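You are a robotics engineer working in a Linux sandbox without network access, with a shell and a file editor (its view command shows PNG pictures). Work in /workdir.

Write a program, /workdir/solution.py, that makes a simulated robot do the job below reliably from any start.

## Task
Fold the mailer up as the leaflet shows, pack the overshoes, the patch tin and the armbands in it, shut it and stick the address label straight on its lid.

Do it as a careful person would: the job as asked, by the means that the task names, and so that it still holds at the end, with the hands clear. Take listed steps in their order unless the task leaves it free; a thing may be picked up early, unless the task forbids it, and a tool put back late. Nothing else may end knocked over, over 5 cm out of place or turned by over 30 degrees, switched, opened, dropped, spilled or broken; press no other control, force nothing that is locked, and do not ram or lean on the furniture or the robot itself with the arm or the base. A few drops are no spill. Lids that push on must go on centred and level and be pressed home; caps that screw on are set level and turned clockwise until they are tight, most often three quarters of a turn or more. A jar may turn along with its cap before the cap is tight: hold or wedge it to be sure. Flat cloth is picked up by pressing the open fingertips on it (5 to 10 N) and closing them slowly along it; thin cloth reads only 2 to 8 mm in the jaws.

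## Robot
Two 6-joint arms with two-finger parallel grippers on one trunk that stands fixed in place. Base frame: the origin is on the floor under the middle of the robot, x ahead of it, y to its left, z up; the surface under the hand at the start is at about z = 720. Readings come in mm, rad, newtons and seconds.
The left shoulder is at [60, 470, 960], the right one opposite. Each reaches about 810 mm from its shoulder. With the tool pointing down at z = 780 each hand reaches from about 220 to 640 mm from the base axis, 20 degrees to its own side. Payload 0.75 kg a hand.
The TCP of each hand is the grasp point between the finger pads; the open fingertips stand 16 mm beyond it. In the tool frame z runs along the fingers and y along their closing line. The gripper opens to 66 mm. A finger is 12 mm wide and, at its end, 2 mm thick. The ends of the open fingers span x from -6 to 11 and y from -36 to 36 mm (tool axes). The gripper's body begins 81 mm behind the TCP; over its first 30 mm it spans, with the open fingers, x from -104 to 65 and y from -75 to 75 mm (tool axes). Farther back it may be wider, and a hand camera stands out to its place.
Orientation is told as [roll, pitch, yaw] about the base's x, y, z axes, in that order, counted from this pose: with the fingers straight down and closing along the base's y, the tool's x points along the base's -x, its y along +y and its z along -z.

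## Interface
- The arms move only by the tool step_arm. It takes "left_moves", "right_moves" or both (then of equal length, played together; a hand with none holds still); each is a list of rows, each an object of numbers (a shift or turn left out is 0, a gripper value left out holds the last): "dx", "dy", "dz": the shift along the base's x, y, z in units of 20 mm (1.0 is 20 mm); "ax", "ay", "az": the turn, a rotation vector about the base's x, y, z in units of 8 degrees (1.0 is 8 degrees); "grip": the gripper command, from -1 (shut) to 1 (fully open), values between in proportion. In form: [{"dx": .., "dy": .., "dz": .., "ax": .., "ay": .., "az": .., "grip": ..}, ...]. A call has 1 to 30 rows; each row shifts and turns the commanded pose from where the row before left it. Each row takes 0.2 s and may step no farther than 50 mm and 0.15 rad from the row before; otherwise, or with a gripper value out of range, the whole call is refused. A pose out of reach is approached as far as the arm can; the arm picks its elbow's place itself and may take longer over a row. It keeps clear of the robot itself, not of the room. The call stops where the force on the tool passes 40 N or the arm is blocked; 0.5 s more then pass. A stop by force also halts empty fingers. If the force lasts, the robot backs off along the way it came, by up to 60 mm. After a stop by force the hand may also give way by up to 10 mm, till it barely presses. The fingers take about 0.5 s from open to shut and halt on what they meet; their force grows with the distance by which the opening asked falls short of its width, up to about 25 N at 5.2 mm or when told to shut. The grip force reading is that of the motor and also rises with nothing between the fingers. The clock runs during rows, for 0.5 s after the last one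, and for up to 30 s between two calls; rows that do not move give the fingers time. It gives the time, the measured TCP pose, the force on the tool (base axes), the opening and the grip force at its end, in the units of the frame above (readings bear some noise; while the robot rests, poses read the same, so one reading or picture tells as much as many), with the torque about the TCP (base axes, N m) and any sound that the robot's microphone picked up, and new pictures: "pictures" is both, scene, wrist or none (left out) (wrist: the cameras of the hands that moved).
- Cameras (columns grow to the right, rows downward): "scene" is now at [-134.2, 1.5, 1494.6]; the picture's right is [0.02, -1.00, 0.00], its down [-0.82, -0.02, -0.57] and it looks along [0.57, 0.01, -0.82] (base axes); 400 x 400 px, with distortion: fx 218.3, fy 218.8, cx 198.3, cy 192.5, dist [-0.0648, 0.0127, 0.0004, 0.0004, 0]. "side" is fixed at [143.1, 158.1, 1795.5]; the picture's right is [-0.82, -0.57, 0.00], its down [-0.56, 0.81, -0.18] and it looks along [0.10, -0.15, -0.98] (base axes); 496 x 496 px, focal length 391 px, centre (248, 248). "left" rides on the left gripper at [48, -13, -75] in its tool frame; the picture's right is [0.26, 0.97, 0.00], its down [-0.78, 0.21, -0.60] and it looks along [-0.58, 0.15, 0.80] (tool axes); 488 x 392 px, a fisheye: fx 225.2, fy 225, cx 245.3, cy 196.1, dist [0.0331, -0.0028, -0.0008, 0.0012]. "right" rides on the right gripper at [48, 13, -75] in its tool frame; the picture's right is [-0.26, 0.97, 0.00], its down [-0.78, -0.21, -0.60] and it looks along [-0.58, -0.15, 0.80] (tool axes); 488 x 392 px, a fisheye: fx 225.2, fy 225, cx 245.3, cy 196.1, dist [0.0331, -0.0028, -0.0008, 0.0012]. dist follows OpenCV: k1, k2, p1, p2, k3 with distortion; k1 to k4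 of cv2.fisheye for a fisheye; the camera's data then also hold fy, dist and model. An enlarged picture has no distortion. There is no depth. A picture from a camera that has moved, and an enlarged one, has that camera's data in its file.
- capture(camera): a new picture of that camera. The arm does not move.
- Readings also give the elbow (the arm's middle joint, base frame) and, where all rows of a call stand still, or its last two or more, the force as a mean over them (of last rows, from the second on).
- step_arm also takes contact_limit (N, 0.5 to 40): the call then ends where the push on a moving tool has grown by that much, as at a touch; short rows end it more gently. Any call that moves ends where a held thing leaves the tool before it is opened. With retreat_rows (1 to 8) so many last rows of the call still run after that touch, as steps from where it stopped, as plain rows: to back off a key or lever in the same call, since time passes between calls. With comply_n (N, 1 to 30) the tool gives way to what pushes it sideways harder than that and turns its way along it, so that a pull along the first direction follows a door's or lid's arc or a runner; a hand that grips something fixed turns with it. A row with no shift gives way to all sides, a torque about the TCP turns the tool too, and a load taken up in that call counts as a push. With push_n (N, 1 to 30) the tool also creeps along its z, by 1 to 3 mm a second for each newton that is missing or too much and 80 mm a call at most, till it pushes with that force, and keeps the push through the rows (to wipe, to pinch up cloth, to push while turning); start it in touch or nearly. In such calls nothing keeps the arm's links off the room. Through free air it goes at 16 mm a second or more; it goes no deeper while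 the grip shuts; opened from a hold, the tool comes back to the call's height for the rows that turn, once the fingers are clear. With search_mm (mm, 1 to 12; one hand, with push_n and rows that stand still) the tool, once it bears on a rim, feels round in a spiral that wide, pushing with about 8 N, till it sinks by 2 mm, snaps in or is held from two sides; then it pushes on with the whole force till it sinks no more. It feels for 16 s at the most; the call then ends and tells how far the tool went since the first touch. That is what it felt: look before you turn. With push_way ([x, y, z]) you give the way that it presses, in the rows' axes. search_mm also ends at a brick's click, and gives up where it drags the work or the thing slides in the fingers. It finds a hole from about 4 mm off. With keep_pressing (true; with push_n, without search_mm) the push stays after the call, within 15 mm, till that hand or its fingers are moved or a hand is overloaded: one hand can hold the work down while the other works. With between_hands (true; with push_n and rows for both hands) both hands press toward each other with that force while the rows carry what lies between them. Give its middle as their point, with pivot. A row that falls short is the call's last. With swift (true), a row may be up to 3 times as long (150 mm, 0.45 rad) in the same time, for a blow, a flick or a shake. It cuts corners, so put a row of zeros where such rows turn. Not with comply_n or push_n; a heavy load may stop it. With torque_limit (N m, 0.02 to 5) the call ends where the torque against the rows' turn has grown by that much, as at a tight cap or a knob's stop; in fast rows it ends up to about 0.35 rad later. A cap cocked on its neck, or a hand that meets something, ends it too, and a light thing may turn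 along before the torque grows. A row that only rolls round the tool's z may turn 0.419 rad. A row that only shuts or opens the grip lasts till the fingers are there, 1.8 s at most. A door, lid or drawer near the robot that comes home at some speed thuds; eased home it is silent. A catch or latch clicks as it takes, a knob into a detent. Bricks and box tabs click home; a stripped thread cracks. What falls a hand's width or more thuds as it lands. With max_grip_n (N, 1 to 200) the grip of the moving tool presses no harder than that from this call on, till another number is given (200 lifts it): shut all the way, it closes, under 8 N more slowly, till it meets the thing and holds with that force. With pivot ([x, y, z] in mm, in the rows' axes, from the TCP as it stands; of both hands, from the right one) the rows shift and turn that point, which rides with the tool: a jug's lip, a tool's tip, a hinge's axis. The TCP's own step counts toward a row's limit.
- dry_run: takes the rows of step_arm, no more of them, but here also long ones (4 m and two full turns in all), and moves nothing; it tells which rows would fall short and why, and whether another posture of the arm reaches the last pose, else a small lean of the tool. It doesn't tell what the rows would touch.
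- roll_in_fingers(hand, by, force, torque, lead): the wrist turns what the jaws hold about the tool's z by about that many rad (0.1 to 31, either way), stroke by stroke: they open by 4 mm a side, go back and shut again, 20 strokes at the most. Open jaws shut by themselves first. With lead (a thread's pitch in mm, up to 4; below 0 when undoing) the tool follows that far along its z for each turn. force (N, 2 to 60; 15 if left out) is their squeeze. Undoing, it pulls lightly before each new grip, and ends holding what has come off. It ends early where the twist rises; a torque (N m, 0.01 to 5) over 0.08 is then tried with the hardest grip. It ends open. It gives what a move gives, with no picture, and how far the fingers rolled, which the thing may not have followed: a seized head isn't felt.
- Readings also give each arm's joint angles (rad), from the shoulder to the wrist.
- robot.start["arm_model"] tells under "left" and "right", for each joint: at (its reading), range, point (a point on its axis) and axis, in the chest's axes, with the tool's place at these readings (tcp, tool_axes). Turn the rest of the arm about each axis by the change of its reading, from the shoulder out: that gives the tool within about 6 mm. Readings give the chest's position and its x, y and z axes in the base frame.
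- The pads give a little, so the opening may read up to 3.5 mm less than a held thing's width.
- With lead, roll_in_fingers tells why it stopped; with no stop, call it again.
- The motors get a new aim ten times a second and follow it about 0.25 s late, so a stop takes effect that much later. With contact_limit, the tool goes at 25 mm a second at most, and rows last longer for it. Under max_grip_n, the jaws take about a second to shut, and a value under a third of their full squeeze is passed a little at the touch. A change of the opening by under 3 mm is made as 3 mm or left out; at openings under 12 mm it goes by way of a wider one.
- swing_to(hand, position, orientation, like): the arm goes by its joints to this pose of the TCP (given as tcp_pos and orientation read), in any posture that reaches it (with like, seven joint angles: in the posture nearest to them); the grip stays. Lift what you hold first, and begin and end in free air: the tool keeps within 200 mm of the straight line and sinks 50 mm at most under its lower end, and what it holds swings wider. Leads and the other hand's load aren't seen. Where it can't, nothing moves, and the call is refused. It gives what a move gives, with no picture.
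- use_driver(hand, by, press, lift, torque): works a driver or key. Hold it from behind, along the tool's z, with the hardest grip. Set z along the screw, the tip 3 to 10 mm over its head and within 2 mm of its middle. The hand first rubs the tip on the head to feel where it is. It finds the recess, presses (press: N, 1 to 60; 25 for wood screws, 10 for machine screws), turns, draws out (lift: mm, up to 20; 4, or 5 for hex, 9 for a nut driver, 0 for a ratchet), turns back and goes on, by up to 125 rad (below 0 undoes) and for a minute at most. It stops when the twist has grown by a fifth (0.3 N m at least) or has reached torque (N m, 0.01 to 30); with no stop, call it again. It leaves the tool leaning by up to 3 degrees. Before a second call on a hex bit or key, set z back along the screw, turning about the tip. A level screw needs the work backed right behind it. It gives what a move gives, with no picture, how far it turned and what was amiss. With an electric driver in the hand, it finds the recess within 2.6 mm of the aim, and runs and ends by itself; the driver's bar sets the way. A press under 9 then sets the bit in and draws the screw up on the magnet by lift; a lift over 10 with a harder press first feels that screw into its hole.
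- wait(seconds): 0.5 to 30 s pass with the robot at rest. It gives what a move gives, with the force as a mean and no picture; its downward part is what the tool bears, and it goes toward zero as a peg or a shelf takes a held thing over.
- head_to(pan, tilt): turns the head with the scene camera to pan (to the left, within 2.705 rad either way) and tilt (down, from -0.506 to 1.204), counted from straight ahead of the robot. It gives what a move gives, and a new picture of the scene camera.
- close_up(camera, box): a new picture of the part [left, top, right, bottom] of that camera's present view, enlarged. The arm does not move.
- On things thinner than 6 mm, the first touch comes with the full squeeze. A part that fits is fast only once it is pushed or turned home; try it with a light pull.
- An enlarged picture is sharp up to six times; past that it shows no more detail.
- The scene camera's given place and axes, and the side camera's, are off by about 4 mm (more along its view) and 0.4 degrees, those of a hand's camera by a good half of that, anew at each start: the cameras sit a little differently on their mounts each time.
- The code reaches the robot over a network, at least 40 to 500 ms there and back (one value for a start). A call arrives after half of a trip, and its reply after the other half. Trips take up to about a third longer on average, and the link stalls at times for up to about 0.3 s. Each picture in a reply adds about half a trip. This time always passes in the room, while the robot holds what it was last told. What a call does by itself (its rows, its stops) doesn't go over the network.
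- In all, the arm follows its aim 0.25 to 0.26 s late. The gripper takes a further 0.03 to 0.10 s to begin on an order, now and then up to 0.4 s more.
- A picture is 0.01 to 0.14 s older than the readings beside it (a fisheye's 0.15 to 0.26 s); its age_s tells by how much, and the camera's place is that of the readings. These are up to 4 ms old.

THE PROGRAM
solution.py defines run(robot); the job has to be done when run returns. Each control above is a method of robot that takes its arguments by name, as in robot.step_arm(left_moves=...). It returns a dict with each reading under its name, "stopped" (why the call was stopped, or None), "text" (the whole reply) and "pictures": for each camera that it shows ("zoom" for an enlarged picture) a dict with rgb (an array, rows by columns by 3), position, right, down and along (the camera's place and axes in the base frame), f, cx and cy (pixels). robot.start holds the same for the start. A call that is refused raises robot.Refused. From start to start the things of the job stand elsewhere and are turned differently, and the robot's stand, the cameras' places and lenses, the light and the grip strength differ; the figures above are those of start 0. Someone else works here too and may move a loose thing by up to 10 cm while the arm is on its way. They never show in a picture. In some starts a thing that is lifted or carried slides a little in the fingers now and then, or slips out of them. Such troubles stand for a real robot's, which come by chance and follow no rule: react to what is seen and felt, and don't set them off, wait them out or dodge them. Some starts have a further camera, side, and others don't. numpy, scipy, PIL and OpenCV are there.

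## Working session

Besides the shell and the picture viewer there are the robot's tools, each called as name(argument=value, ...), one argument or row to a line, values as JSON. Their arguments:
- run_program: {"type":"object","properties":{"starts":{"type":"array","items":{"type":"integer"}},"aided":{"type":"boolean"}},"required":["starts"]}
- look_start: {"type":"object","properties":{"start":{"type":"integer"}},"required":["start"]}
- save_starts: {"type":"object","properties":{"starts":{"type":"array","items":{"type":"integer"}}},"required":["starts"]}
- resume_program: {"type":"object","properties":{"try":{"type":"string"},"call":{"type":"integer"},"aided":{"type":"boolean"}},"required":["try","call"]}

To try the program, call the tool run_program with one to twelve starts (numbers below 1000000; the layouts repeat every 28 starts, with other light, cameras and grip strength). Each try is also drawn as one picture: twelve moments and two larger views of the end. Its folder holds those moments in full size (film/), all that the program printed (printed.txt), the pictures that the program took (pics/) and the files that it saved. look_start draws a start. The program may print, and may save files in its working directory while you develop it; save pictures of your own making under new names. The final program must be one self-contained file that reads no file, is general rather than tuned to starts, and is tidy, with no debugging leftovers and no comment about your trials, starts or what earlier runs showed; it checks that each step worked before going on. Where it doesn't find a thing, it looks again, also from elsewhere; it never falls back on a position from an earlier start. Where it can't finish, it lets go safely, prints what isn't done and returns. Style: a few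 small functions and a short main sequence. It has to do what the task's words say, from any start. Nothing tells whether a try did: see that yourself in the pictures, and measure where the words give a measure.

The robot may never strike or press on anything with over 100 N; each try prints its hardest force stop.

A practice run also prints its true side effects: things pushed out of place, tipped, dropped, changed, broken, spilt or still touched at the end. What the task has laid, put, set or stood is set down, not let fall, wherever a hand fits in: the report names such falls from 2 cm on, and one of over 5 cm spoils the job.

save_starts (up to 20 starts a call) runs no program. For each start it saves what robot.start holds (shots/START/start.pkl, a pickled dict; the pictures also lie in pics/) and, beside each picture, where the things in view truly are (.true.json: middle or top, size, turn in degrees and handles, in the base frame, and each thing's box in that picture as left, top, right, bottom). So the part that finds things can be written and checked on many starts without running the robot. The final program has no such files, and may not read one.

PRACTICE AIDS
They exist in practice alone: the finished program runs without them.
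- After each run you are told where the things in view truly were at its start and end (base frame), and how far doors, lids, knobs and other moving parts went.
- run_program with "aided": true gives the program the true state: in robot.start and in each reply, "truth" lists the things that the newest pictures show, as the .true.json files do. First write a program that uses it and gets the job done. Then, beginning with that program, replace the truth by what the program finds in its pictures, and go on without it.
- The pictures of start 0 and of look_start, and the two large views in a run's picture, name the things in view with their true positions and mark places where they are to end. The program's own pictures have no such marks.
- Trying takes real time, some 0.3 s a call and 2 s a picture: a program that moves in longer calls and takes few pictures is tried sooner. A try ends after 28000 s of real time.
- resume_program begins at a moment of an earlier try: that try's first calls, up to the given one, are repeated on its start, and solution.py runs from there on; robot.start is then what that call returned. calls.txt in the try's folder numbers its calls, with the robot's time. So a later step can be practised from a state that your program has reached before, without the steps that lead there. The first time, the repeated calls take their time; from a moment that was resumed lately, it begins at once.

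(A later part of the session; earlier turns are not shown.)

```bash
cd /workdir && cat src/c_vis.py src/d_box.py
```

```text
# ---------------------------------------------------------------- cameras and edges

AXES = ("right", "down", "along")


def project(pic, points):
    """Pixel positions of points."""
    d = np.asarray(points, float) - pic["position"]
    x, y, z = (d @ pic[k] for k in AXES)
    k = pic.get("dist")
    if pic.get("model") == "fisheye":
        r = np.hypot(x, y) + 1e-9
        t = np.arctan2(r, z)
        s = t * (1 + t**2 * (k[0] + t**2 * (k[1] + t**2 * (k[2] + t**2 * k[3])))) / r
    else:
        z = np.maximum(z, 1e-3)
        r2 = np.minimum((x * x + y * y) / (z * z), 3.0)
        s = (1.0 if k is None else 1 + r2 * (k[0] + r2 * k[1])) / z
    return np.stack([pic["cx"] + pic["f"] * s * x, pic["cy"] + pic.get("fy", pic["f"]) * s * y], -1)


def nudged(pic, by):
    """The same picture with its camera shifted (mm) and turned (degrees)."""
    R = turn(np.radians(by[3:6]))
    return {**pic, "position": pic["position"] + by[:3], **{k: R @ pic[k] for k in AXES}}


def carried(pic, pose):
    """A picture whose camera is given in the frame 'pose', with the camera in the outer frame."""
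    return {**pic, "position": pose[0] + pose[1] @ pic["position"], **{k: pose[1] @ pic[k] for k in AXES}}


def inverse(pose):
    return -pose[1].T @ pose[0], pose[1].T


def sample(image, at):
    """Image values at pixel positions; NaN outside."""
    if image.ndim == 3:
        return np.stack([sample(image[..., k], at) for k in range(image.shape[2])], -1)
    return map_coordinates(image, [at[..., 1], at[..., 0]], order=1, cval=np.nan)


def smooth(pic):
    if "smooth" not in pic:
        pic["smooth"] = cv2.GaussianBlur(pic["rgb"].astype(np.float32), (0, 0), 0.7)
    return pic["smooth"]


def tealness(rgb):
    """About 0.25 on the card, near 0 on grey and black things, about -0.35 on wood."""
    return (rgb[..., 1] - rgb[..., 0]) / (rgb[..., 1] + rgb[..., 0] + 12)


def seek_edges(pic, points, along, outward, reach, score):
    """Search across model edges for the best step in the picture: its place, the direction searched, and success."""
    at = project(pic, points)
    t = project(pic, points + along) - at
    n = unit(np.c_[t[:, 1], -t[:, 0]])
    n *= np.where(((project(pic, points + outward) - at) * n).sum(1) < 0, -1, 1)[:, None]
    s = np.arange(-reach - 3, reach + 3.1, 0.5)
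    strip = sample(smooth(pic), at[:, None] + s[:, None] * n[:, None])
    s = s[6:-6]
    step = np.nan_to_num(score(strip[:, :-12], strip[:, 4:-8], strip[:, 8:-4], strip[:, 12:]))
    step *= 1 - 0.4 * np.abs(s) / reach
    best = step.max(1)
    weight = np.maximum(step - 0.6 * best[:, None], 0) * (np.abs(s - s[step.argmax(1), None]) < 2)
    return at + ((weight @ s) / (weight.sum(1) + 1e-9))[:, None] * n, n, best > 1


def card_to_wood(deep, inner, outer, far):
    return (tealness(inner) - tealness(outer)) / 0.1 * (tealness(deep) > 0.08) * (tealness(far) < -0.12)


def dark_to_light(deep, inner, outer, far):
    return np.linalg.norm(outer - inner, axis=-1) / 10 * (deep.max(-1) < 100) * (outer.max(-1) > inner.max(-1))


def fit_edges(views, guess, spread, reaches, score):
    """Fit parameters to edges. views(x) lists (picture, points, along, outward); spread is the guess's uncertainty.

    Gives the parameters, the square root of their information, and the count of edge points that agree."""
    x = guess = np.array(guess, float)
    for reach in reaches:
        found = [seek_edges(*view, reach, score) for view in views(x)]

        def misfit(x):
            off = [((project(view[0], view[1][ok]) - at[ok]) * n[ok]).sum(1) for view, (at, n, ok) in zip(views(x), found)]
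            return np.concatenate(off)

        for _ in range(3):
            off = misfit(x)
            slope = np.stack([(misfit(x + 0.01 * e) - off) / 0.01 for e in np.eye(len(x))], 1)
            weight = 1 / np.sqrt(1 + (off / max(0.5, reach / 5)) ** 2)
            A = np.vstack([slope * weight[:, None], np.diag(1 / np.asarray(spread, float))])
            x = x - np.linalg.lstsq(A, np.r_[off * weight, (x - guess) / spread], rcond=None)[0]
    return x, np.linalg.qr(slope * weight[:, None], mode="r"), int((np.abs(misfit(x)) < 1).sum())


def grid(middle, half, cell, z):
    """Points of a level oblong, indexed [x, y]."""
    x, y = np.meshgrid(*[np.arange(-h, h + 0.1, cell) for h in half], indexing="ij")
    return np.stack([x + middle[0], y + middle[1], np.full_like(x, z)], -1)


def colours(pic, points):
    return sample(smooth(pic), project(pic, points))


def oblong(length, width):
    return vec((1, 1), (1, -1), (-1, -1), (-1, 1)) * [length / 2, width / 2]


def disc(radius):
    return cv2.getStructuringElement(cv2.MORPH_ELLIPSE, (2 * round(radius) + 1,) * 2)


def search(points, votes, outline, yaws, ring):
    """The place on a grid where an outline has most votes inside and fewest in a ring round it, and how well it fits."""
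    cell = np.linalg.norm(points[1, 0] - points[0, 0])
    half = int((np.linalg.norm(outline, axis=1).max() + ring) / cell) + 1
    votes = np.pad(cv2.GaussianBlur(np.float32(votes), (0, 0), 0.3 * ring / cell), half)
    best = (-np.inf,)
    for yaw in yaws:
        shape = np.zeros((2 * half + 1,) * 2, np.uint8)
        corners = outline @ rot_z(np.radians(yaw))[:2, :2].T / cell + half
        cv2.fillPoly(shape, [np.int32(np.round(16 * corners[:, ::-1]))], 1, shift=4)
        pattern = np.float32(2.0 * shape - cv2.dilate(shape, disc(ring / cell)))
        match = cv2.matchTemplate(votes, pattern, cv2.TM_CCORR) / np.abs(pattern).sum()
        i, j = np.unravel_index(match.argmax(), match.shape)
        best = max(best, (match[i, j], *points[i, j, :2], yaw))
    return vec(*best[1:]), best[0]


def scene_zoom(rig, point, half):
    """An enlarged picture of the head's camera around a point, with its calibrated pose."""
    whole = rig.scene
    u, v = project(whole, point)
    size = whole["rgb"].shape[0]
    w = np.clip(whole["f"] * half / ((point - whole["position"]) @ whole["along"]), size / 12, size / 2)
    u, v = np.clip([u, v], w, size - w)
    box = [int(round(k)) for k in (u - w, v - w, u + w, v + w)]
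    return nudged(rig.call("close_up", camera="scene", box=box)["pictures"]["zoom"], rig.scene_error)


def hand_picture(rig, hand):
    """A picture of a hand's camera, with the camera given from the fingertips in tool axes."""
    reply = rig.call("wait", seconds=0.5)
    pic = rig.call("capture", camera=hand)["pictures"][hand]
    R = Rotation.from_euler("xyz", reply[hand + "_orientation"]).as_matrix() @ DOWN
    return carried(pic, inverse((reply[hand + "_tcp_pos"] + R @ TIP, R)))


def hand_look(rig, hand):
    """A picture of a hand's camera, with its calibrated pose."""
    arm = rig.arms[hand]
    pic = nudged(hand_picture(rig, hand), arm.mount)
    return carried(pic, arm.pose())


# ---------------------------------------------------------------- the flat blank, and calibration on it

SHEET = 722.0   # height at which the flat card's edges show
HALF_CUT = [(0, -106), (5.2, -107.1), (9.1, -111.1), (11.2, -116.7), (90, -116.7), (92, -114.5), (114.7, -113),
            (139.3, -98.6), (139.3, -61.1), (135.5, -57), (156.7, -55.4), (156.8, -51.2), (223.4, -48), (223.5, -39),
            (226.4, -36.5), (226.4, -20), (223.5, -17), (223.5, 17), (226.4, 20), (226.4, 36.5), (223.5, 39),
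            (223.4, 48), (156.8, 51.2), (156.7, 55.4), (135.5, 57), (139.3, 61.1), (139.3, 98.8), (114.8, 113),
            (91.7, 114.7), (90.5, 120.6), (99.4, 124.3), (108, 130), (118.2, 139.8), (127.6, 151.5), (135.6, 164),
            (135.5, 195.5), (82.8, 214.7), (82.6, 221.6), (77.2, 222), (77.1, 256.7), (75.6, 263.9), (71.7, 270.1),
            (64, 276), (55.8, 277.8)]
CUT = np.array(HALF_CUT + [(-u, v) for u, v in HALF_CUT[:0:-1]], float)
SLOTS = [np.array([(84.1, 17.1), (84.1, 39.5), (88.8, 39.5), (88.8, 17.1)]) * [a, b] for a in (1, -1) for b in (1, -1)]


def place_of(x, y, yaw, z=TABLE):
    """Frame of the mailer: u to its right, v toward the lid, w up from the table; yaw in degrees."""
    return vec(x, y, z), rot_z(np.radians(yaw))


def rim(polygon, step=4.0, hole=False):
    """Points along a flat polygon's sides, with the sides' directions and outward normals."""
    after = np.roll(polygon, -1, 0)
    sense = np.sign((polygon[:, 0] * after[:, 1] - after[:, 0] * polygon[:, 1]).sum()) * (-1 if hole else 1)
    rows = []
    for a, b in zip(polygon, after):
        n, t = int(np.linalg.norm(b - a) / step), unit(b - a)
        rows += [[(*(a + (k + 0.5) / n * (b - a)), 0), (*t, 0), (t[1] * sense, -t[0] * sense, 0)] for k in range(n)]
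    return np.array(rows).transpose(1, 0, 2)


def put(edges, pose):
    return edges[0] @ pose[1].T + pose[0], edges[1] @ pose[1].T, edges[2] @ pose[1].T


BLANK_EDGES = np.concatenate([rim(CUT)] + [rim(slot, hole=True) for slot in SLOTS], 1)


def finger_edges(gap):
    """The three straight outlines of each finger that its camera sees, from the fingertips."""
    lines = [((4.87, 2.5, 0), (8.2, 16.8, -40), (1, 1, 0)), ((4.87, 0, 0), (-9.7, 0, 0), (0, -1, 1)),
             ((-4.84, 0, 0), (-17.9, 4.9, -50), (-1, -1, 0))]
    rows = [np.array([vec(*a) + t * vec(*d) + [0, gap / 2, 0], unit(vec(*d)), unit(vec(*n))]) * [1, s, 1]
            for s in (1, -1) for a, d, n in lines for t in np.linspace(0.15, 0.9, 7)]
    return np.array(rows).transpose(1, 0, 2)


def search_blank(pic):
    """Rough place of the flat blank in a picture, and how well it fits."""
    points = grid((400, 0), (450, 650), 5, SHEET)
    teal = tealness(colours(pic, points))
    return search(points, (teal > 0.08) * 1.0 - (teal < -0.12), CUT, range(-180, 180, 3), 15)


def fit_blank(pics, guess, reaches=(10, 5, 3)):
    def views(x):
        return [(pic, *put(BLANK_EDGES, place_of(*x, SHEET))) for pic in pics]
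    x, _, count = fit_edges(views, guess, [20, 20, 8], reaches, card_to_wood)
    return x, count


def camera_on_blank(pics, blank, spread, reaches):
    """Pose of a camera in the blank's frame, from its pictures of the blank, and that pose's weight."""
    pics = [carried(pic, inverse(place_of(*blank, SHEET))) for pic in pics]
    x, weight, count = fit_edges(lambda x: [(nudged(pic, x), *BLANK_EDGES) for pic in pics], np.zeros(6), spread,
                                 reaches, card_to_wood)
    return (nudged(pics[0], x), weight) if count > 70 else None


def camera_misfit(pic, blank, seen):
    pic = carried(pic, inverse(place_of(*blank, SHEET)))
    axes, seen_axes = (np.stack([p[k] for k in AXES], 1) for p in (pic, seen[0]))
    off = np.r_[pic["position"] - seen[0]["position"], np.degrees(turn_of(axes @ seen_axes.T))]
    noise = np.diag([0.3, 0.3, 0.3, 0.1, 0.1, 0.1]) ** 2 + np.linalg.inv(seen[1].T @ seen[1] + 1e-6 * np.eye(6))
    return np.linalg.solve(np.linalg.cholesky(noise), off)


def solve_errors(rig, blank, scene_pics, shots):
    """One fit of the blank's place and of the errors of both arms and all cameras. shots: (hand, q, gap, picture)."""
    scene = camera_on_blank(scene_pics, blank, [8, 8, 8, 0.8, 0.8, 0.8], (6, 3, 3))
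    seen, mounts = [], {}
    for hand, arm in rig.arms.items():
        own = [(q, gap, pic) for h, q, gap, pic in shots if h == hand]
        mounts[hand] = fit_edges(lambda x: [(nudged(pic, x), *finger_edges(gap)) for _, gap, pic in own], np.zeros(6),
                                 [4, 4, 4, 0.3, 0.3, 0.3], (14, 6, 3), dark_to_light)[:2]
        for q, _, pic in own:
            fit = camera_on_blank([carried(nudged(pic, mounts[hand][0]), arm.pose(q))], blank, [15, 15, 15, 5, 5, 5],
                                  (40, 25, 12, 6, 3, 3))
            if fit:
                seen.append((hand, q, pic, fit))
    if scene is None or any(sum(s[0] == hand for s in seen) < 4 for hand in SIDE):
        return None
    spread = np.r_[[30, 30, 10], [4, 4, 4, 0.4, 0.4, 0.4], ([1.5, 1, 1, 4, 3, 3] + [4] * 3 + [0.5] * 3 + [3] * 3 + [0.3] * 3) * 2]
    start = np.r_[blank, np.zeros(42)]

    def misfit(x):
        out = [(x - start) / spread, camera_misfit(nudged(scene_pics[0], x[3:9]), x[:3], scene)]
        for k, (hand, arm) in enumerate(rig.arms.items()):
            arm.set_errors(x[9 + 18 * k:27 + 18 * k])
            out.append(mounts[hand][1] @ (arm.mount - mounts[hand][0]) / 2)
        for hand, q, pic, fit in seen:
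            arm = rig.arms[hand]
            out.append(camera_misfit(carried(nudged(pic, arm.mount), arm.pose(q)), x[:3], fit))
        return np.concatenate(out)

    x = least_squares(misfit, start, x_scale=spread, max_nfev=8).x
    x = least_squares(misfit, x, x_scale=spread, loss="soft_l1", f_scale=2, max_nfev=8).x
    left_over = np.sqrt(np.mean(misfit(x)[len(x):] ** 2))
    rig.scene_error = x[3:9]
    note("calibration", len(seen), round(left_over, 2), x[:9], "\n", x[9:27], "\n", x[27:])
    return x[:3] if left_over < 3 else None


REST = {"left": (vec(255, 540, 960), tool()), "right": (vec(255, -540, 960), tool())}
# fingertips from the blank's middle (x, y to the hand's own side, z), and the tool's azimuth, lean and yaw
SURVEY = [((70, 170, 170), (0, 0, 0)), ((40, 130, 130), (110, 35, 60)), ((30, 90, 110), (70, 22, 110)),
          ((60, 150, 120), (120, 45, 140)), ((110, 130, 150), (10, 30, 40)), ((90, 100, 120), (60, 20, -30)),
          ((40, 170, 200), (60, 0, 70))]


def calibrate(rig):
    """Find the blank and take the arms' and cameras' errors from pictures of it."""
    rig.swing(**REST)
    rig.scene = rig.call("head_to", pan=0.0, tilt=1.0)["pictures"]["scene"]
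    rig.scene_error = np.zeros(6)
    blank, match = search_blank(scene_zoom(rig, vec(380, 0, TABLE), 480))
    note("search", blank, match)
    at, R = place_of(*blank)
    blank, _ = fit_blank([scene_zoom(rig, at + R @ vec(0, 80, 0), 290)], blank)
    tiles = [scene_zoom(rig, at + R @ vec(u, v, 0), 150) for u, v in ((-120, 10), (120, 10), (0, 190))]
    shots = []
    for hand, s in SIDE.items():
        for (x, y, z), (toward, lean, yaw) in SURVEY:
            goal = vec(320 + x, 0.5 * blank[1] - s * y, TABLE + z), tool(s * toward, lean, s * yaw)
            if rig.arms[hand].solve(*goal) is not None:
                rig.swing(**{hand: goal})
                pic = hand_picture(rig, hand)
                shots.append((hand, rig.arms[hand].q, rig.arms[hand].gap, pic))
        rig.swing(**{hand: REST[hand]})
    blank = solve_errors(rig, blank, tiles, shots)
    for arm in rig.arms.values():
        arm.goal = arm.pose()
    return blank


# ---------------------------------------------------------------- the mailer's panels

MID = 1.5       # height of the card's middle above the table


def both_halves(half):
    return half + [(-u, v) for u, v in half[::-1]]


def make_panels():
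    """Each panel: its parent, a point on its crease, the crease's axis, and its outline as it lies flat."""
    panels = {
        "base": (None, (0, 0), (1, 0), both_halves([(93.3, -54), (93.3, 54)])),
        "front": ("base", (0, -54), (-1, 0), both_halves([(5.2, -107.1), (9.1, -111.1), (11.2, -116.7), (90, -116.7), (90, -54)])),
        "back": ("base", (0, 54), (1, 0), both_halves([(90, 54), (90, 117)])),
        "lid": ("back", (0, 117), (1, 0), both_halves([(82.3, 117), (82.3, 221.5)])),
        "flap": ("lid", (0, 221.5), (1, 0), both_halves([(77.2, 221.5), (77.1, 256.7), (75.6, 263.9), (71.7, 270.1), (64, 276), (55.8, 277.8)]))}
    ear = [(90, 57), (135.5, 57), (139.3, 61.1), (139.3, 98.7), (114.8, 113), (90, 114.7)]
    sides = {
        "front ear": ("front", 90, [(u, -v) for u, v in ear]),
        "back ear": ("back", 90, ear),
        "wing": ("lid", 82.3, [(82.3, 119), (90.5, 120.6), (99.4, 124.3), (108, 130), (118.2, 139.8), (127.6, 151.5), (135.6, 164),
                               (135.5, 195.5), (82.3, 214.7)]),
        "outer": ("base", 93.3, [(93.3, -55.4), (156.6, -55.4), (156.6, 55.4), (93.3, 55.4)]),
        "top": ("outer", 156.6, [(156.6, -51.2), (163.2, -51), (163.2, 51), (156.6, 51.2)]),
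        "inner": ("top", 163.2, [(163.2, -51), (223.5, -48), (223.5, 48), (163.2, 51)])}
    for hand, s in SIDE.items():
        for name, (parent, u, outline) in sides.items():
            panels[f"{hand} {name}"] = (parent if parent in panels else f"{hand} {parent}", (s * u, 0), (0, -s),
                                        [(s * a, b) for a, b in outline])
    return panels


PANELS = make_panels()


def panel_poses(place, angles):
    """For each panel, the frame that takes its flat coordinates (w = 0 on the card's middle) into the room."""
    poses = {"base": (place[0] + place[1] @ vec(0, 0, MID), place[1])}
    for name, (parent, point, axis, _) in PANELS.items():
        if parent:
            p, R = poses[parent]
            fold = turn(np.radians(angles.get(name, 0.0)) * vec(*axis, 0))
            poses[name] = p + R @ (vec(*point, 0) - fold @ vec(*point, 0)), R @ fold
    return poses


MIRROR = np.diag([1.0, -1.0, 1.0])
OTHER = {"left": "right", "right": "left"}


def spot(rig, hand, point, aim, finger=0, opening=None):
    """Fingertip pose at a point of the mailer, told as for the right hand and mirrored for the left.

    aim is as for tool(), with the lid's direction as azimuth 0; finger (1 or -1) puts that finger's inner edge there."""
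    s, (at, B) = SIDE[hand], place_of(*rig.blank)
    R = aim if np.ndim(aim) == 2 else tool(*aim)
    R = rot_z(np.radians(rig.blank[2] + 90)) @ (R if s == 1 else MIRROR @ R @ MIRROR)
    opening = rig.arms[hand].opening if opening is None else opening
    return at + B @ (vec(*point) * [s, 1, 1]) - R[:, 1] * s * finger * opening / 2, R


def arc(radius, angle, behind=0.0):
    """Distance from a crease and height of a point on a panel that has been raised by an angle."""
    a = np.radians(angle)
    return radius * np.cos(a) + behind * np.sin(a), MID + radius * np.sin(a) - behind * np.cos(a)


def on_panel(name, angles, u, v, w=0.0):
    """Point of a right-hand panel in the mailer's frame, and the panel's turn in the axes of an aim."""
    p, R = panel_poses(place_of(0, 0, 0, 0), angles)[name]
    return p + R @ vec(u, v, w), rot_z(-np.pi / 2) @ R @ rot_z(np.pi / 2)


def shifted(pose, by):
    return pose[0] + by, pose[1]


def pushing(pose, force):
    return pose[0], pose[1], force


def pressing(pose, newtons):
    return pushing(pose, vec(0, 0, -newtons))


def touching(rig, hand, u, v, aim):
    """Pose of shut fingertips that rest on the flat card."""
    p, R = spot(rig, hand, (u, v, 3), aim)
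    return p + [0, 0, 5 * abs(R[2, 0]) + 2.5 * abs(R[2, 1])], R


def press(rig, newtons, **poses):
    """Come down on these poses from above and press."""
    rig.move(**{hand: [shifted(pose, vec(0, 0, z)) for z in (22, 5)] for hand, pose in poses.items()})
    rig.move(step=6, free=False, **{hand: [pressing(pose, 2), pressing(pose, newtons)] for hand, pose in poses.items()})


def backed(pose, mm):
    return shifted(pose, -mm * pose[1][:, 2])


def leave(rig, hand, back=0.0, up=0.0):
    """Draw a hand back along its fingers and upward, and take it aside."""
    rig.move(step=15, **{hand: shifted(backed(rig.arms[hand].pose(), back), vec(0, 0, up))})
    rig.swing(**{hand: spot(rig, hand, (265, -40, 200), (0, 0, 60))})


def hold(rig, hand, u, v, aim, newtons=12.0):
    """Press the card to the table with shut fingertips."""
    rig.grip(**{hand: 0})
    approach(rig, lambda: {hand: shifted(backed(touching(rig, hand, u, v, aim), 50), vec(0, 0, 70))})
    press(rig, newtons, **{hand: touching(rig, hand, u, v, aim)})


def room(rig, place, outline, things=None):
    """How far an outline at a place stays from things, each told as x, y, yaw, length and width."""
    at, B = place_of(*place)
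    points = outline @ B[:2, :2].T + at[:2]
    gaps = []
    for x, y, yaw, length, width in things or rig.obstacles.values():
        off = np.abs((points - [x, y]) @ rot_z(np.radians(yaw))[:2, :2]) - [length / 2, width / 2]
        gaps.append((np.linalg.norm(np.maximum(off, 0), axis=1) + np.minimum(off.max(1), 0)).min())
    return min(gaps)


def best_place(rig, wish, reach, outline, turns=6):
    """The place near a wished one that leaves an outline most room."""
    def worth(place):
        off = np.abs(place - wish)
        return min(room(rig, place, outline), 25) - off @ [0.15, 0.04, 0.4] - 0.15 * max(0, off[1] - 70)
    return max((wish + [x, y, yaw] for x in range(reach[0], reach[1] + 1, 8) for y in range(-160, 200, 4)
                for yaw in range(-turns, turns + 1, 3)), key=worth)


def firm_point(rig, hand):
    """A point of the flat blank on a hand's own side, well away from its cuts."""
    def depth(point):
        return min(14, max(cv2.pointPolygonTest(np.float32(panel[3]), tuple(point), True) for panel in PANELS.values()))
    B = place_of(*rig.blank)[1]
    return max(((B.T @ vec(x, -y * SIDE[hand], 0))[:2] for y in (105, 115, 90, 125, 80) for x in (75, 85, 95, 65)), key=depth)


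def drag(rig, goal, points, outline):
    """Slide the mailer to a place with the shut fingertips of both hands, set on these points of it."""
    def tips(place):
        at, B = place_of(*place)
        return {hand: (at + B @ vec(*points[hand], 3), tool(0, 0, -90 * s)) for hand, s in SIDE.items()}

    def route(by):
        return np.vstack([np.linspace(rig.blank, by, 5)[1:], np.linspace(by, goal, 5)[1:]])

    rig.grip(left=0, right=0)
    approach(rig, lambda: {hand: shifted(pose, vec(0, 0, 100)) for hand, pose in tips(rig.blank).items()})
    middle = (rig.blank + goal) / 2
    turns = (rig.blank[2], middle[2], goal[2])
    by = max((vec(middle[0] + x, middle[1] + y, yaw) for x in (-30, -15, 0, 15, 30) for y in range(-45, 46, 15) for yaw in turns),
             key=lambda by: np.mean([min(room(rig, place, outline), 15) for place in route(by)]) - 0.01 * np.abs(by - middle).sum())
    note('route', goal, [round(room(rig, place, outline)) for place in route(by)])
    start = tips(rig.blank)
    press(rig, 5, **start)
    first = {hand: rig.arms[hand].pose()[0] - start[hand][0] for hand in SIDE}
    way = [tips(place) for place in route(by)]
    rig.move(step=8, free=False, **{hand: [pressing(w[hand], 5) for w in way] for hand in SIDE})
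    for _ in range(2):
        lag = {hand: (way[-1][hand][0] + first[hand] - rig.arms[hand].pose()[0]) * [1, 1, 0] for hand in SIDE}
        if max(np.linalg.norm(d) for d in lag.values()) > 3:
            rig.move(step=5, free=False, **{hand: pressing(shifted(rig.arms[hand].goal, lag[hand]), 5) for hand in SIDE})
    rig.move(step=10, **{hand: [shifted(rig.arms[hand].pose(), vec(0, 0, z)) for z in (3, 100)] for hand in SIDE})
    rig.blank = np.array(goal, float)


def lift(rig, hand, height=40.0):
    """Raise a hand straight up from where it is."""
    rig.move(step=10, **{hand: shifted(rig.arms[hand].pose(), vec(0, 0, height))})


def pry(rig, name, v, upto):
    """Raise a flat wing or ear of the left half by pushing on its edge, while the right hand holds the card."""
    crease, edge = PANELS[name][3][0][0], min(u for u, _ in PANELS[name][3])
    arm = rig.arms["left"]

    def at(d, z):
        return spot(rig, "left", (d - crease, v, z), (90, 12, 0), -1)

    for force in (6.5, 7.5, 8.5, 9):
        radius = crease - edge
        push = force * unit((rig.arms["right"].pose()[0] - at(radius, 0)[0]) * [1, 1, 0])
        rig.move(left=[at(radius + 7, 30), at(radius + 7, 6)])
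        unloaded, start = arm.gap, at(radius - 1, 0)
        rig.move(step=3, free=False, left=[pressing(at(radius + 7, 0), 1.2), pressing(start, 1.2),
                                           pushing(start, push - [0, 0, 1.2]), pushing(start, push)])
        for radius in np.arange(radius - 1, radius - 9, -1.5):
            if arm.gap - unloaded > 1.1:
                break
            rig.move(free=False, left=pushing(at(radius - 1.5, 0), push))
        note('push', where(rig, 'left', -1), round(arm.gap - unloaded, 1), radius)
        rig.move(step=2, free=False, left=[pushing(at(*arc(radius, angle, 1.5)), push) for angle in (5, 10)])
        rig.move(step=4, free=False, left=[pushing(at(*arc(radius, angle, 2)), 0.7 * push) for angle in np.linspace(16, upto, 4)])
        rep(rig,'pried','left',-1)
        rig.move(step=8, left=[at(*arc(radius + 10, angle)) for angle in (upto - 8, 25)] + [at(radius + 25, 50)])
        look(rig, name)
        if rig.angles[name] > 11:
            return
    raise Trouble(f"the {name} does not come up")
```

```bash
cd /workdir && cat src/e_look.py src/f_fold.py
```

```text
# ---------------------------------------------------------------- seeing how the mailer stands

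def cut_edges(name):
    """The sides of a panel that are cuts and not creases."""
    outline = np.array(PANELS[name][3], float)
    creases = [(point, axis) for own, (parent, point, axis, _) in PANELS.items() if parent and name in (own, parent)]
    sides = np.stack([outline, np.roll(outline, -1, 0)], 1)
    return sides[[all(np.abs((side - point) @ [axis[1], axis[0]]).max() > 0.1 for point, axis in creases) for side in sides]]


CUTS = {name: cut_edges(name).reshape(-1, 2) for name in PANELS}


def draw_mailer(pic, place, angles):
    """Where a picture would show the card's faces, at twice its size; cut edges show the card's core."""
    shapes = []
    for name, (p, R) in panel_poses(place_of(*place), angles).items():
        face, cuts = np.array(PANELS[name][3]) @ R[:, :2].T + p, CUTS[name] @ R[:, :2].T + p
        sight = face.mean(0) - pic["position"]
        shapes.append((sight @ pic["along"], len(face), np.vstack([face - MID * np.sign(sight @ R[:, 2]) * R[:, 2], cuts])))
    shapes.sort(key=lambda shape: -shape[0])
    pixels = np.round(16 * (2 * project(pic, np.vstack([shape[2] for shape in shapes])) + 0.5)).astype(np.int32)
    image = np.zeros(2 * np.array(pic["rgb"].shape[:2]), np.uint8)
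    for depth, corners, points in shapes:
        own, pixels = pixels[:len(points)], pixels[len(points):]
        cv2.polylines(image, list(own[corners:].reshape(-1, 2, 2)), False, 0, max(1, round(5 * pic["f"] / depth)), shift=4)
        cv2.fillPoly(image, [own[:corners]], 255, shift=4)
    return image


def as_seen_in(other, pic, image):
    """An image that belongs to another picture from the same place, redrawn for this picture."""
    rows, columns = np.indices(pic["rgb"].shape[:2])
    rays = np.stack([(columns - pic["cx"]) / pic["f"], (rows - pic["cy"]) / pic["f"], np.ones_like(rows)], -1)
    at = project(other, other["position"] + 1000 * rays @ np.array([pic[k] for k in AXES]))
    return cv2.remap(image, at.astype(np.float32), None, cv2.INTER_LINEAR)


def wood_level(pic):
    """How bright the table is in a picture."""
    rgb = smooth(pic)
    return np.percentile(np.r_[rgb[tealness(rgb) < -0.2][:, 0], 150], 60)


def is_tray(rig):
    return rig.angles.get("right inner", 0) > 80


def card_in(rig, pic):
    """Where a picture shows card, and where it tells anything: not on the black arms or the leaflet's drawings."""
    rgb, near = smooth(pic), np.ones((5, 5))
    teal, green = tealness(rgb), rgb[..., 1] - rgb[..., 0]
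    card = np.uint8(teal > 0.07)
    edge = cv2.morphologyEx(card, cv2.MORPH_GRADIENT, near)
    card = np.where(edge, 2 * green > cv2.dilate(green, near) + cv2.erode(green, near), card)
    dark = (np.abs(teal + 0.02) < 0.11) & (rgb[..., 1] < 0.8 * wood_level(pic))
    hidden = cv2.dilate(cv2.morphologyEx(np.uint8(dark), cv2.MORPH_OPEN, near), near)
    if is_tray(rig):
        at, B = place_of(*rig.blank)
        goods = vec((-66, -33, 30), (66, -33, 30), (66, 52, 30), (-66, 52, 30)) @ B.T + at
        cv2.fillPoly(hidden, [np.int32(project(pic, goods))], 1)
    return np.float32(card), np.float32(1 - np.maximum(hidden, as_seen_in(rig.leaflet, pic, rig.drawings)))


class Sight:
    """A picture of the mailer, to be explained by its place and the angles of some of its creases."""

    def __init__(self, rig, pic, names):
        self.pic, self.names, self.angles = pic, names, rig.angles
        self.card, self.known = card_in(rig, pic)
        self.guess = np.r_[rig.blank, [rig.angles.get(name, 0.0) for name in names]]
        self.spread = np.r_[20, 20, 8, [10] * len(names)]
        self.pixel = (vec(*rig.blank[:2], TABLE) - pic["position"]) @ pic["along"] / pic["f"]

    def misfit(self, x, coarse):
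        drawn = draw_mailer(self.pic, x[:3], {**self.angles, **dict(zip(self.names, x[3:]))})
        off = (cv2.resize(drawn, self.card.shape[::-1], interpolation=cv2.INTER_AREA) / np.float32(255) - self.card) * self.known
        off = cv2.GaussianBlur(cv2.resize(off, None, fx=1 / coarse, fy=1 / coarse, interpolation=cv2.INTER_AREA), (0, 0), 1.0)
        return np.r_[off.ravel() * np.float32(coarse * self.pixel / 3), np.float32((x - self.guess) / self.spread)]

    def cost(self, x, coarse=1):
        off = self.misfit(x, coarse)
        return off @ off

    def refine(self, x, levels, count):
        """Fit the first few values, from coarse to fine."""
        for coarse in levels:
            off = self.misfit(x, coarse)
            steps = np.diag(np.r_[1, 1, 0.4, [1.5] * len(self.names)])[:count] * coarse**0.7
            slope = np.stack([self.misfit(x + step, coarse) - self.misfit(x - step, coarse) for step in steps]) / 2
            for _ in range(3):
                x = x - np.clip(np.linalg.solve(slope @ slope.T, slope @ off), -4, 4) @ steps
                off = self.misfit(x, coarse)
        return x

    def scan(self, x, k):
        """Try a crease at every angle."""
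        return min((np.r_[x[:k], angle, x[k + 1:]] for angle in np.r_[x[k], -10:130:5]), key=lambda x: self.cost(x, 2))


def explain(rig, pic, unsure, reach):
    """Take the mailer's place, within a reach, and its angles from a picture; gives how much of it stays unexplained."""
    loose = ("lid", "flap") if is_tray(rig) else [name for name in ("back", "front") if rig.angles.get(name, 0) > 5]
    names = list(unsure) + [name for name in loose if name not in unsure]
    sight = Sight(rig, pic, names)
    shifts = [np.r_[x, y, yaw, [0] * len(names)] for x in range(-reach, reach + 1, 24) for y in range(-reach, reach + 1, 24)
              for yaw in range(-reach // 4, reach // 4 + 1, 10)]
    nearest = min(sight.guess + shifts, key=lambda x: sight.cost(x, 10))
    fits = []
    for x, levels in ((sight.guess, ()), (sight.guess, (8, 5)), (nearest, (20, 20, 10, 10, 5))):
        x = sight.refine(x, levels, 3)
        for k in range(len(unsure)):
            x = sight.scan(x, 3 + k)
        fits.append(sight.refine(x, (4, 2, 2), len(x)))
    x = sight.refine(min(fits, key=sight.cost), (1,), len(x))
    rig.blank, rig.angles = x[:3], {**rig.angles, **dict(zip(names, x[3:]))}
    return sight.cost(x)


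def mailer_picture(rig, margin):
    """An enlarged picture of the head's camera with all of the mailer in it."""
    poses = panel_poses(place_of(*rig.blank), rig.angles)
    points = np.vstack([np.array(PANELS[name][3]) @ R[:, :2].T + p for name, (p, R) in poses.items()])
    low, high = points.min(0), points.max(0)
    return scene_zoom(rig, (low + high) / 2, max(high - low) / 2 + margin)


def look(rig, *unsure):
    """See where the mailer is and how far these creases are folded; gives how far it is from where it was taken to be."""
    before = rig.blank
    for reach in (0, 120, 0):
        last = rig.blank
        doubt = explain(rig, mailer_picture(rig, 45 + reach), unsure, reach)
        seen(rig, last, doubt, unsure)
        if doubt < 250 and np.linalg.norm(rig.blank - last) < 30:
            break
    return np.linalg.norm((rig.blank - before) * [1, 1, 2])


def approach(rig, poses):
    """Swing hands to poses that go with the mailer, and anew if it has been moved meanwhile."""
    for _ in range(4):
        rig.swing(**poses())
        if look(rig) < 15:
            return
    raise Trouble("the mailer does not keep still")


# ---------------------------------------------------------------- finding the other things

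FEEDER_TOP = TABLE + 75
BOARD = TABLE + 9
DECK = vec(182, 0, 835)     # the front edge of the robot's own deck, which hides some of the table
LABEL_EDGES = rim(oblong(60, 80), 3.0)


def is_wood(rgb):
    return tealness(rgb) < -0.14


def is_pale(pic, rgb):
    return (np.abs(tealness(rgb) + 0.03) < 0.09) & (rgb[..., 2] > 0.75 * wood_level(pic))


def over_deck(pic, points):
    """Which points the head's camera sees over the deck."""
    ray, edge = points - pic["position"], DECK - pic["position"]
    return ray[..., 0] * edge[2] < (edge[0] + 8) * ray[..., 2]


def light_to_dark(deep, inner, outer, far):
    return (inner - outer)[..., 2] / 15 * (far[..., 2] < 0.75 * inner[..., 2]) * (np.abs(tealness(inner) + 0.03) < 0.12)


def fit_label(pic, pose, spread, reaches):
    """The label's pose near a guess, by its edges, and the share of them that is seen."""
    def moved(x):
        return pose[0] + x[:3], turn(np.radians(x[3:])) @ pose[1]
    x, _, count = fit_edges(lambda x: [(pic, *put(LABEL_EDGES, moved(x)))], np.zeros(6), spread, reaches, light_to_dark)
    return moved(x), count / LABEL_EDGES.shape[1]


def heading(R):
    return np.degrees(np.arctan2(R[1, 0], R[0, 0]))


def label_in(pic, points):
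    """The place of the label on its feeder, with its free end toward the robot; None if it does not show."""
    pale = cv2.morphologyEx(np.uint8(is_pale(pic, colours(pic, points))), cv2.MORPH_CLOSE, disc(4))
    place, match = search(points, 2.0 * pale - 1, oblong(60, 80), range(-180, 0, 3), 8)
    (at, R), share = fit_label(pic, place_of(*place, FEEDER_TOP), [5, 5, 0.1, 0.1, 0.1, 4], (6, 3, 2))
    note('label', place, match, share)
    return vec(*at[:2], heading(R)) if match > 0.6 and share > 0.6 else None


def views_of(rig, hand, middle, half):
    """Pictures of a part of the table: from the head, then from two places of a hand."""
    yield scene_zoom(rig, middle, half)
    for aside in (70, -70):
        rig.grip(**{hand: 66})
        rig.swing(**{hand: (middle + [-50, aside, 190], tool(0, 0, 0))})
        pic = hand_look(rig, hand)
        rig.swing(**{hand: REST[hand]})
        yield pic


def find_label(rig):
    middle = vec(420, -330, FEEDER_TOP)
    for pic in views_of(rig, "right", middle, 290):
        place = label_in(pic, grid(middle, (230, 280), 2, FEEDER_TOP))
        if place is not None:
            return place
    raise Trouble("the label is not to be seen")


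def find_board(rig):
    middle = vec(430, 420, BOARD)
    pic, points = scene_zoom(rig, middle, 330), grid(middle, (280, 320), 4, BOARD)
    rgb = colours(pic, points)
    pale = cv2.morphologyEx(np.uint8(is_pale(pic, rgb)), cv2.MORPH_CLOSE, disc(9))
    return search(points, np.where(pale, 1.0, -1.0 * is_wood(rgb)), oblong(150, 270), range(0, 180, 3), 15)[0]


def find_leaflet(rig):
    """The middle of the strip of table behind the leaflet's foot; notes where its drawings show."""
    pic, points = scene_zoom(rig, vec(690, 40, 850), 470), grid((660, 40), (170, 480), 5, TABLE)
    card = cv2.dilate(draw_mailer(pic, rig.blank, rig.angles)[::2, ::2], disc(3))
    rig.leaflet, rig.drawings = pic, cv2.dilate(np.uint8((tealness(smooth(pic)) > 0.05) & (card == 0)), disc(2))
    table = is_wood(colours(pic, points)) | (sample(card, project(pic, points)) > 0)
    return search(points, 1.0 - 2 * table, oblong(100, 420), range(-30, 31, 2), 25)[0]


def find_obstacles(rig):
    """What the mailer and the hands have to keep clear of, each as x, y, yaw, length and width."""
    label = find_label(rig)
    at, B = place_of(*label)
    rig.obstacles = {"leaflet": (*find_leaflet(rig), 100, 420), "board": (*find_board(rig), 150, 270), "label": (*label, 60, 80),
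                     "feeder": (*(at + 43 * B[:, 1])[:2], label[2], 120, 118)}
    note(rig.obstacles)


def is_good(name, pic, rgb):
    """Where a thing's own colour shows."""
    r, g, b = np.moveaxis(rgb, -1, 0)
    if name == "patch tin":
        return (g < 0.68 * r) & (b > 0.72 * g) & (r > 0.4 * wood_level(pic))
    if name == "armbands":
        return (g - b > 2.5 * np.abs(r - g)) & (b < 0.72 * g)
    return (np.abs(tealness(rgb) + 0.03) < 0.11) & (g < 0.58 * wood_level(pic))


def good_in(name, pic, points, seen, yaws, frame=(np.zeros(3), np.eye(3))):
    """A thing's place on a grid of 2 mm that lies in a frame, and how well it fits."""
    length, width = GOODS[name][:2]
    rgb = colours(pic, points @ frame[1].T + frame[0])
    seen = seen & np.isfinite(rgb[..., 0])
    own = cv2.morphologyEx(np.uint8(is_good(name, pic, rgb) & seen), cv2.MORPH_CLOSE, disc(8))
    round_one = 24 * np.stack([rot_z(a)[:2, 0] for a in np.linspace(0, 2 * np.pi, 24)])
    outline, yaws = (round_one, [0]) if length == width else (oblong(length, width), yaws)
    return search(points, (2.0 * own - 1) * seen, outline, yaws, 10)


def find_good(rig, name):
    middle = vec(420, 300, BOARD + 8)
    points = grid(middle, (270, 390), 2, middle[2])
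    for pic in views_of(rig, "left", middle, 400):
        seen = "model" in pic or over_deck(pic, points)
        place, match = good_in(name, pic, points, seen, range(0, 180, 6))
        note('found', name, place, round(match, 2))
        if match > 0.27:
            return place
    raise Trouble(f"the {name} is not to be seen")


def good_at_hand(rig, name, top):
    """The place of a thing whose top is at a height, as the left hand sees it between its fingers; None if it is not there."""
    arm = rig.arms["left"]
    pic = hand_look(rig, "left")
    p, R = arm.pose()
    at, B = place_of(*p[:2], heading(R), top)
    place, match = good_in(name, pic, grid((0, 0), (90, arm.gap / 2 + 7), 2, 0), True, range(-20, 21, 2), (at, B))
    note('at hand', name, place, round(match, 2)); WRIST.append((name, pic, (at, B), arm.gap, place))
    return np.r_[(at + B @ vec(*place[:2], 0))[:2], heading(R) + place[2]] if match > 0.4 else None
# ---------------------------------------------------------------- the front and back wall and their ears

FLAT = rim(CUT, 8.0)[0][:, :2]
NARROW = FLAT[np.abs(FLAT[:, 1]) < 120]


def lay_straight(rig):
    """Turn the flat blank to face the robot, with room for a finger beside its left wing."""
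    fingers = [(-185, 165), (-185, 195)]
    goal = best_place(rig, vec(300, 0, -90), (-24, 24), np.vstack([FLAT, fingers]))
    drag(rig, goal, {hand: firm_point(rig, hand) for hand in SIDE}, FLAT)
    look(rig)


def on_wing(rig, back, fold, depth=25):
    """Pose of the left fingertips round the lid's left wing."""
    p, R = on_panel("right wing", {"back": back, "right wing": fold}, 82.3 + depth, 178)
    return spot(rig, "left", p, R @ rot_z(np.radians(np.interp(back, *WING_SWIVEL))) @ tool(90, 90, 180))


WING_SWIVEL = ((0, 10, 55), (0, 0, 31))


def raise_back_wall(rig):
    """Pry the lid's left wing up, take it in the jaws and raise the back wall by it."""
    def under(u, z):
        return spot(rig, "left", (u, 178, z), (90, 50, 180), 1)

    rig.grip(left=60)
    rig.swing(left=spot(rig, "left", (145, 180, 70), (90, 12, 0), -1))
    hold(rig, "right", 30, 180, (70, 33, 70), 14)
    look(rig)
    pry(rig, "left wing", 180, 44)
    rig.move(left=spot(rig, "left", (155, 170, 130), (90, 25, 0), -1))
    rig.swing(left=under(165, 90))
    rig.move(left=[under(152, 15), under(148, 4)])
    rig.work(left=under(104, 3))
    lift(rig, "right")
    rig.angles["left wing"] = 35
    hold(rig, "right", 20, -2, (0, 8, -90))
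    look(rig)
    rig.work(step=5, jaws={"left": 14}, left=on_wing(rig, 0, 44))
    rig.grip(left=0)
    rig.move(step=10, free=False, left=[on_wing(rig, b, 44 - 0.8 * b) for b in range(10, 81, 10)])
    rig.call("wait", seconds=6)
    rep(rig,'up','left')
    rig.move(step=10, free=False, left=[on_wing(rig, 68, -10), on_wing(rig, 55, 0)])
    rig.angles.update({"back": 55, "left wing": 0})
    leave(rig, "right", 20, 80)
    look(rig)


def crease_back_wall(rig):
    """Draw the mailer away from the robot's deck by its wing, and bend the back wall so far over that it will stand upright."""
    arm = rig.arms["left"]
    rig.blank = best_place(rig, vec(385, 0, -90), (0, 0), NARROW)
    goal = rig.blank
    rig.move(step=8, free=False, left=on_wing(rig, 55, 0))
    rep(rig,'carried','left')
    for a, force in ((70, 1), (85, 3), (100, 4), (115, 3), (130, 3), (140, 4)):
        rig.blank = goal
        rig.move(step=6, free=False, left=[pressing(on_wing(rig, b, min(0, (110 - b) / 3)), force) for b in (a - 7, a)])
        rep(rig,a,'left')
    rig.blank = goal
    last, force = on_wing(rig, 151, -14), 6
    for _ in range(5):
        rig.move(step=4, free=False, left=pressing(last, force))
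        rig.call("wait", seconds=1.5)
        force = np.clip(force + 0.7 * rig.miss("left")[2], 0, 14)
        rep(rig,(rig.miss("left"),force),'left')
    rig.blank = goal
    rig.move(step=10, free=False, left=[on_wing(rig, a, min(0, (110 - a) / 3)) for a in (135, 120, 105, 90)])
    rep(rig,'back','left')
    rig.blank = goal
    rig.grip(left=25)
    rig.angles["back"] = 88
    rig.move(left=on_wing(rig, 90, 0, 85))
    leave(rig, "left", 0, 30)
    look(rig, "back", "left wing")


def lift_front_wall(rig):
    """Pry the left front ear up, take it in the jaws and lift the front wall by it."""
    def at(u, v, z, lean):
        return spot(rig, "left", (u, v, z), (90, lean, 0), -1)

    def ear(front, depth=13):
        p, R = on_panel("right front ear", {"front": front, "right front ear": 54}, 90 + depth, -99)
        return spot(rig, "left", p, R @ rot_z(np.radians(-0.6 * front)) @ tool(90, 90, 0))

    rig.grip(left=60)
    rig.swing(left=at(147, -80, 80, 12))
    hold(rig, "right", 20, -80, (90, 25, 0), 14)
    look(rig)
    pry(rig, "left front ear", -80, 48)
    rig.move(left=at(152, -88, 14, 40))
    rig.move(left=at(146, -90, 5, 40))
    rig.work(left=at(106, -99, 4, 38))
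    lift(rig, "right")
    hold(rig, "right", 32, -20, (80, 32, 175), 14)
    look(rig)
    rig.work(step=5, jaws={"left": 14}, left=ear(0))
    rig.grip(left=0)
    rep(rig,'pinched','left')
    rig.move(step=6, free=False, left=[pressing(ear(a), -4) for a in (12, 24, 36, 48)])
    rig.call("wait", seconds=4)
    rep(rig,'lifted','left')
    rig.move(free=False, left=ear(30))
    rig.grip(left=25)
    rig.angles.update({"front": 22, "left front ear": 25})
    rig.move(left=ear(35, 80))
    look(rig, "front", "left front ear")


def raise_front_wall(rig):
    """Get a finger under the lifted front wall and push it upright."""
    def edge(d, z, opening=None):
        return spot(rig, "left", (44, -54 - d, z), (70, 16, -90), -1, opening)

    rig.grip(left=60)
    rig.swing(left=edge(70, 90))
    rig.move(left=[edge(70, 35), edge(70, 7)])
    rig.work(step=5, left=[edge(57, 8), edge(44, 24), edge(30, 37)])
    rig.work(step=5, jaws={"left": 40}, left=[edge(14, 45, 53), edge(0, 48, 46), edge(-14, 47, 40)])
    rig.call("wait", seconds=3)
    rep(rig,'up','left',-1)
    rig.move(left=[edge(20, 50), edge(50, 50), edge(50, 90)])
    rig.angles["front"] = 52
    leave(rig, "right", 20, 80)
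    look(rig, "front")


# the fingertips' way round an ear: the wall's and the ear's angle, their place on the ear, and their aim
EAR_WAYS = {
    "back": ((84, -45, 44, 38, (104, 34, 95)), (85, 0, 44, 38, (80, 30, 82)), (86, 35, 43, 34, (75, 29, 88)), (85, 70, 42, 30, (70, 37, 79)),
             (80, 105, 41, 28, (69, 48, 62)), (72, 135, 40, 28, (67, 56, 63)), (67, 158, 40, 28, (67, 59, 60))),
    "front": tuple((88, angle, 41, height, (100, 9, 180)) for angle, height in (
        (-30, 38), (0, 34), (35, 30), (70, 28), (105, 28), (135, 28), (152, 28)))}


def on_ear(rig, hand, wall, tilt, angle, radius, height, aim):
    """Pose of the fingertips on the outer face of an ear."""
    name, v = f"right {wall} ear", (54 + height) * (1 if wall == "back" else -1)
    return spot(rig, hand, on_panel(name, {wall: tilt, name: angle}, 90 + radius, v, -6)[0], aim)


def fold_ear(rig, hand, wall):
    """Swing an ear round its crease and keep it there for a while."""
    way = [on_ear(rig, hand, wall, *w) for w in EAR_WAYS[wall]]
    over = [on_ear(rig, hand, wall, tilt, angle, 58, 66, aim) for tilt, angle, _, _, aim in EAR_WAYS[wall][2::-1]]
    rig.grip(**{hand: 0})
    rig.swing(**{hand: shifted(over[0], vec(0, 0, 50))})
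    rig.move(step=15, **{hand: over + way[:1]})
    rig.work(step=8, **{hand: way[1:]})
    rig.call("wait", seconds=5)
    rep(rig,wall+' ear',hand)
    rig.move(step=12, **{hand: way[-2:1:-1] + [shifted(over[0], vec(0, 0, 50))]})
    rig.angles[f"{hand} {wall} ear"] = 90
    look(rig, f"{hand} {wall} ear")


def fold_back_ear(rig, hand):
    """Fold a back ear in while the other hand presses the base down and keeps the lid from tipping forward."""
    other = OTHER[hand]
    points, aim = ((60, -52, 140), (32, -40, 55), (25, -27, 20), (25, -15, 12), (25, -15, 5)), (90, 25, -90)
    rig.grip(**{other: 0})
    approach(rig, lambda: {other: spot(rig, other, points[0], aim)})
    way = [spot(rig, other, point, aim) for point in points]
    rig.move(step=12, **{other: way[1:4]})
    rig.move(step=6, free=False, **{other: pressing(way[4], 12)})
    look(rig)
    fold_ear(rig, hand, "back")
    leave(rig, hand, 20, 30)
    rig.move(step=10, **{other: way[3]})
    rig.move(**{other: way[2::-1]})
    leave(rig, other)


def on_front(rig, hand, v=-52.5, z=4.0, opening=3.0):
    """Pose of a hand that straddles the front wall, by the place of its inner fingertip."""
    return spot(rig, hand, (36, v, z), (90, 14, -90), 1, opening)


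def take_front_wall(rig, hand):
    """Straddle the front wall and shut the jaws, so that they stand it upright and hold the mailer by it."""
    rig.grip(**{hand: 66})
    approach(rig, lambda: {hand: on_front(rig, hand, -40, 110, 66)})
    rig.move(**{hand: [on_front(rig, hand, -40, 60, 66), on_front(rig, hand, -42, 12, 66)]})
    rig.work(step=5, **{hand: pressing(on_front(rig, hand, -44, 4, 66), 4)})
    rig.work(step=3, jaws={hand: 12}, **{hand: pressing(on_front(rig, hand, -49, 4, 12), 4)})
    rig.grip(**{hand: 0})
    rig.work(step=5, **{hand: pressing(on_front(rig, hand), 10)})
    rig.angles["front"] = 90
    rep(rig,'taken',hand)


def carry(rig, hand, place):
    """Slide the mailer by the front wall that a hand holds."""
    rig.work(**{hand: pressing(on_front(rig, hand), 1)})
    rig.blank = place
    rig.work(**{hand: [pressing(on_front(rig, hand), newtons) for newtons in (1, 10)]})


def let_go(rig, hand, opening=66):
    """Ease a hand's push, open it and draw it out upward."""
    rig.work(**{hand: rig.arms[hand].pose()})
    rig.grip(**{hand: opening})
    lift(rig, hand, 100)
```

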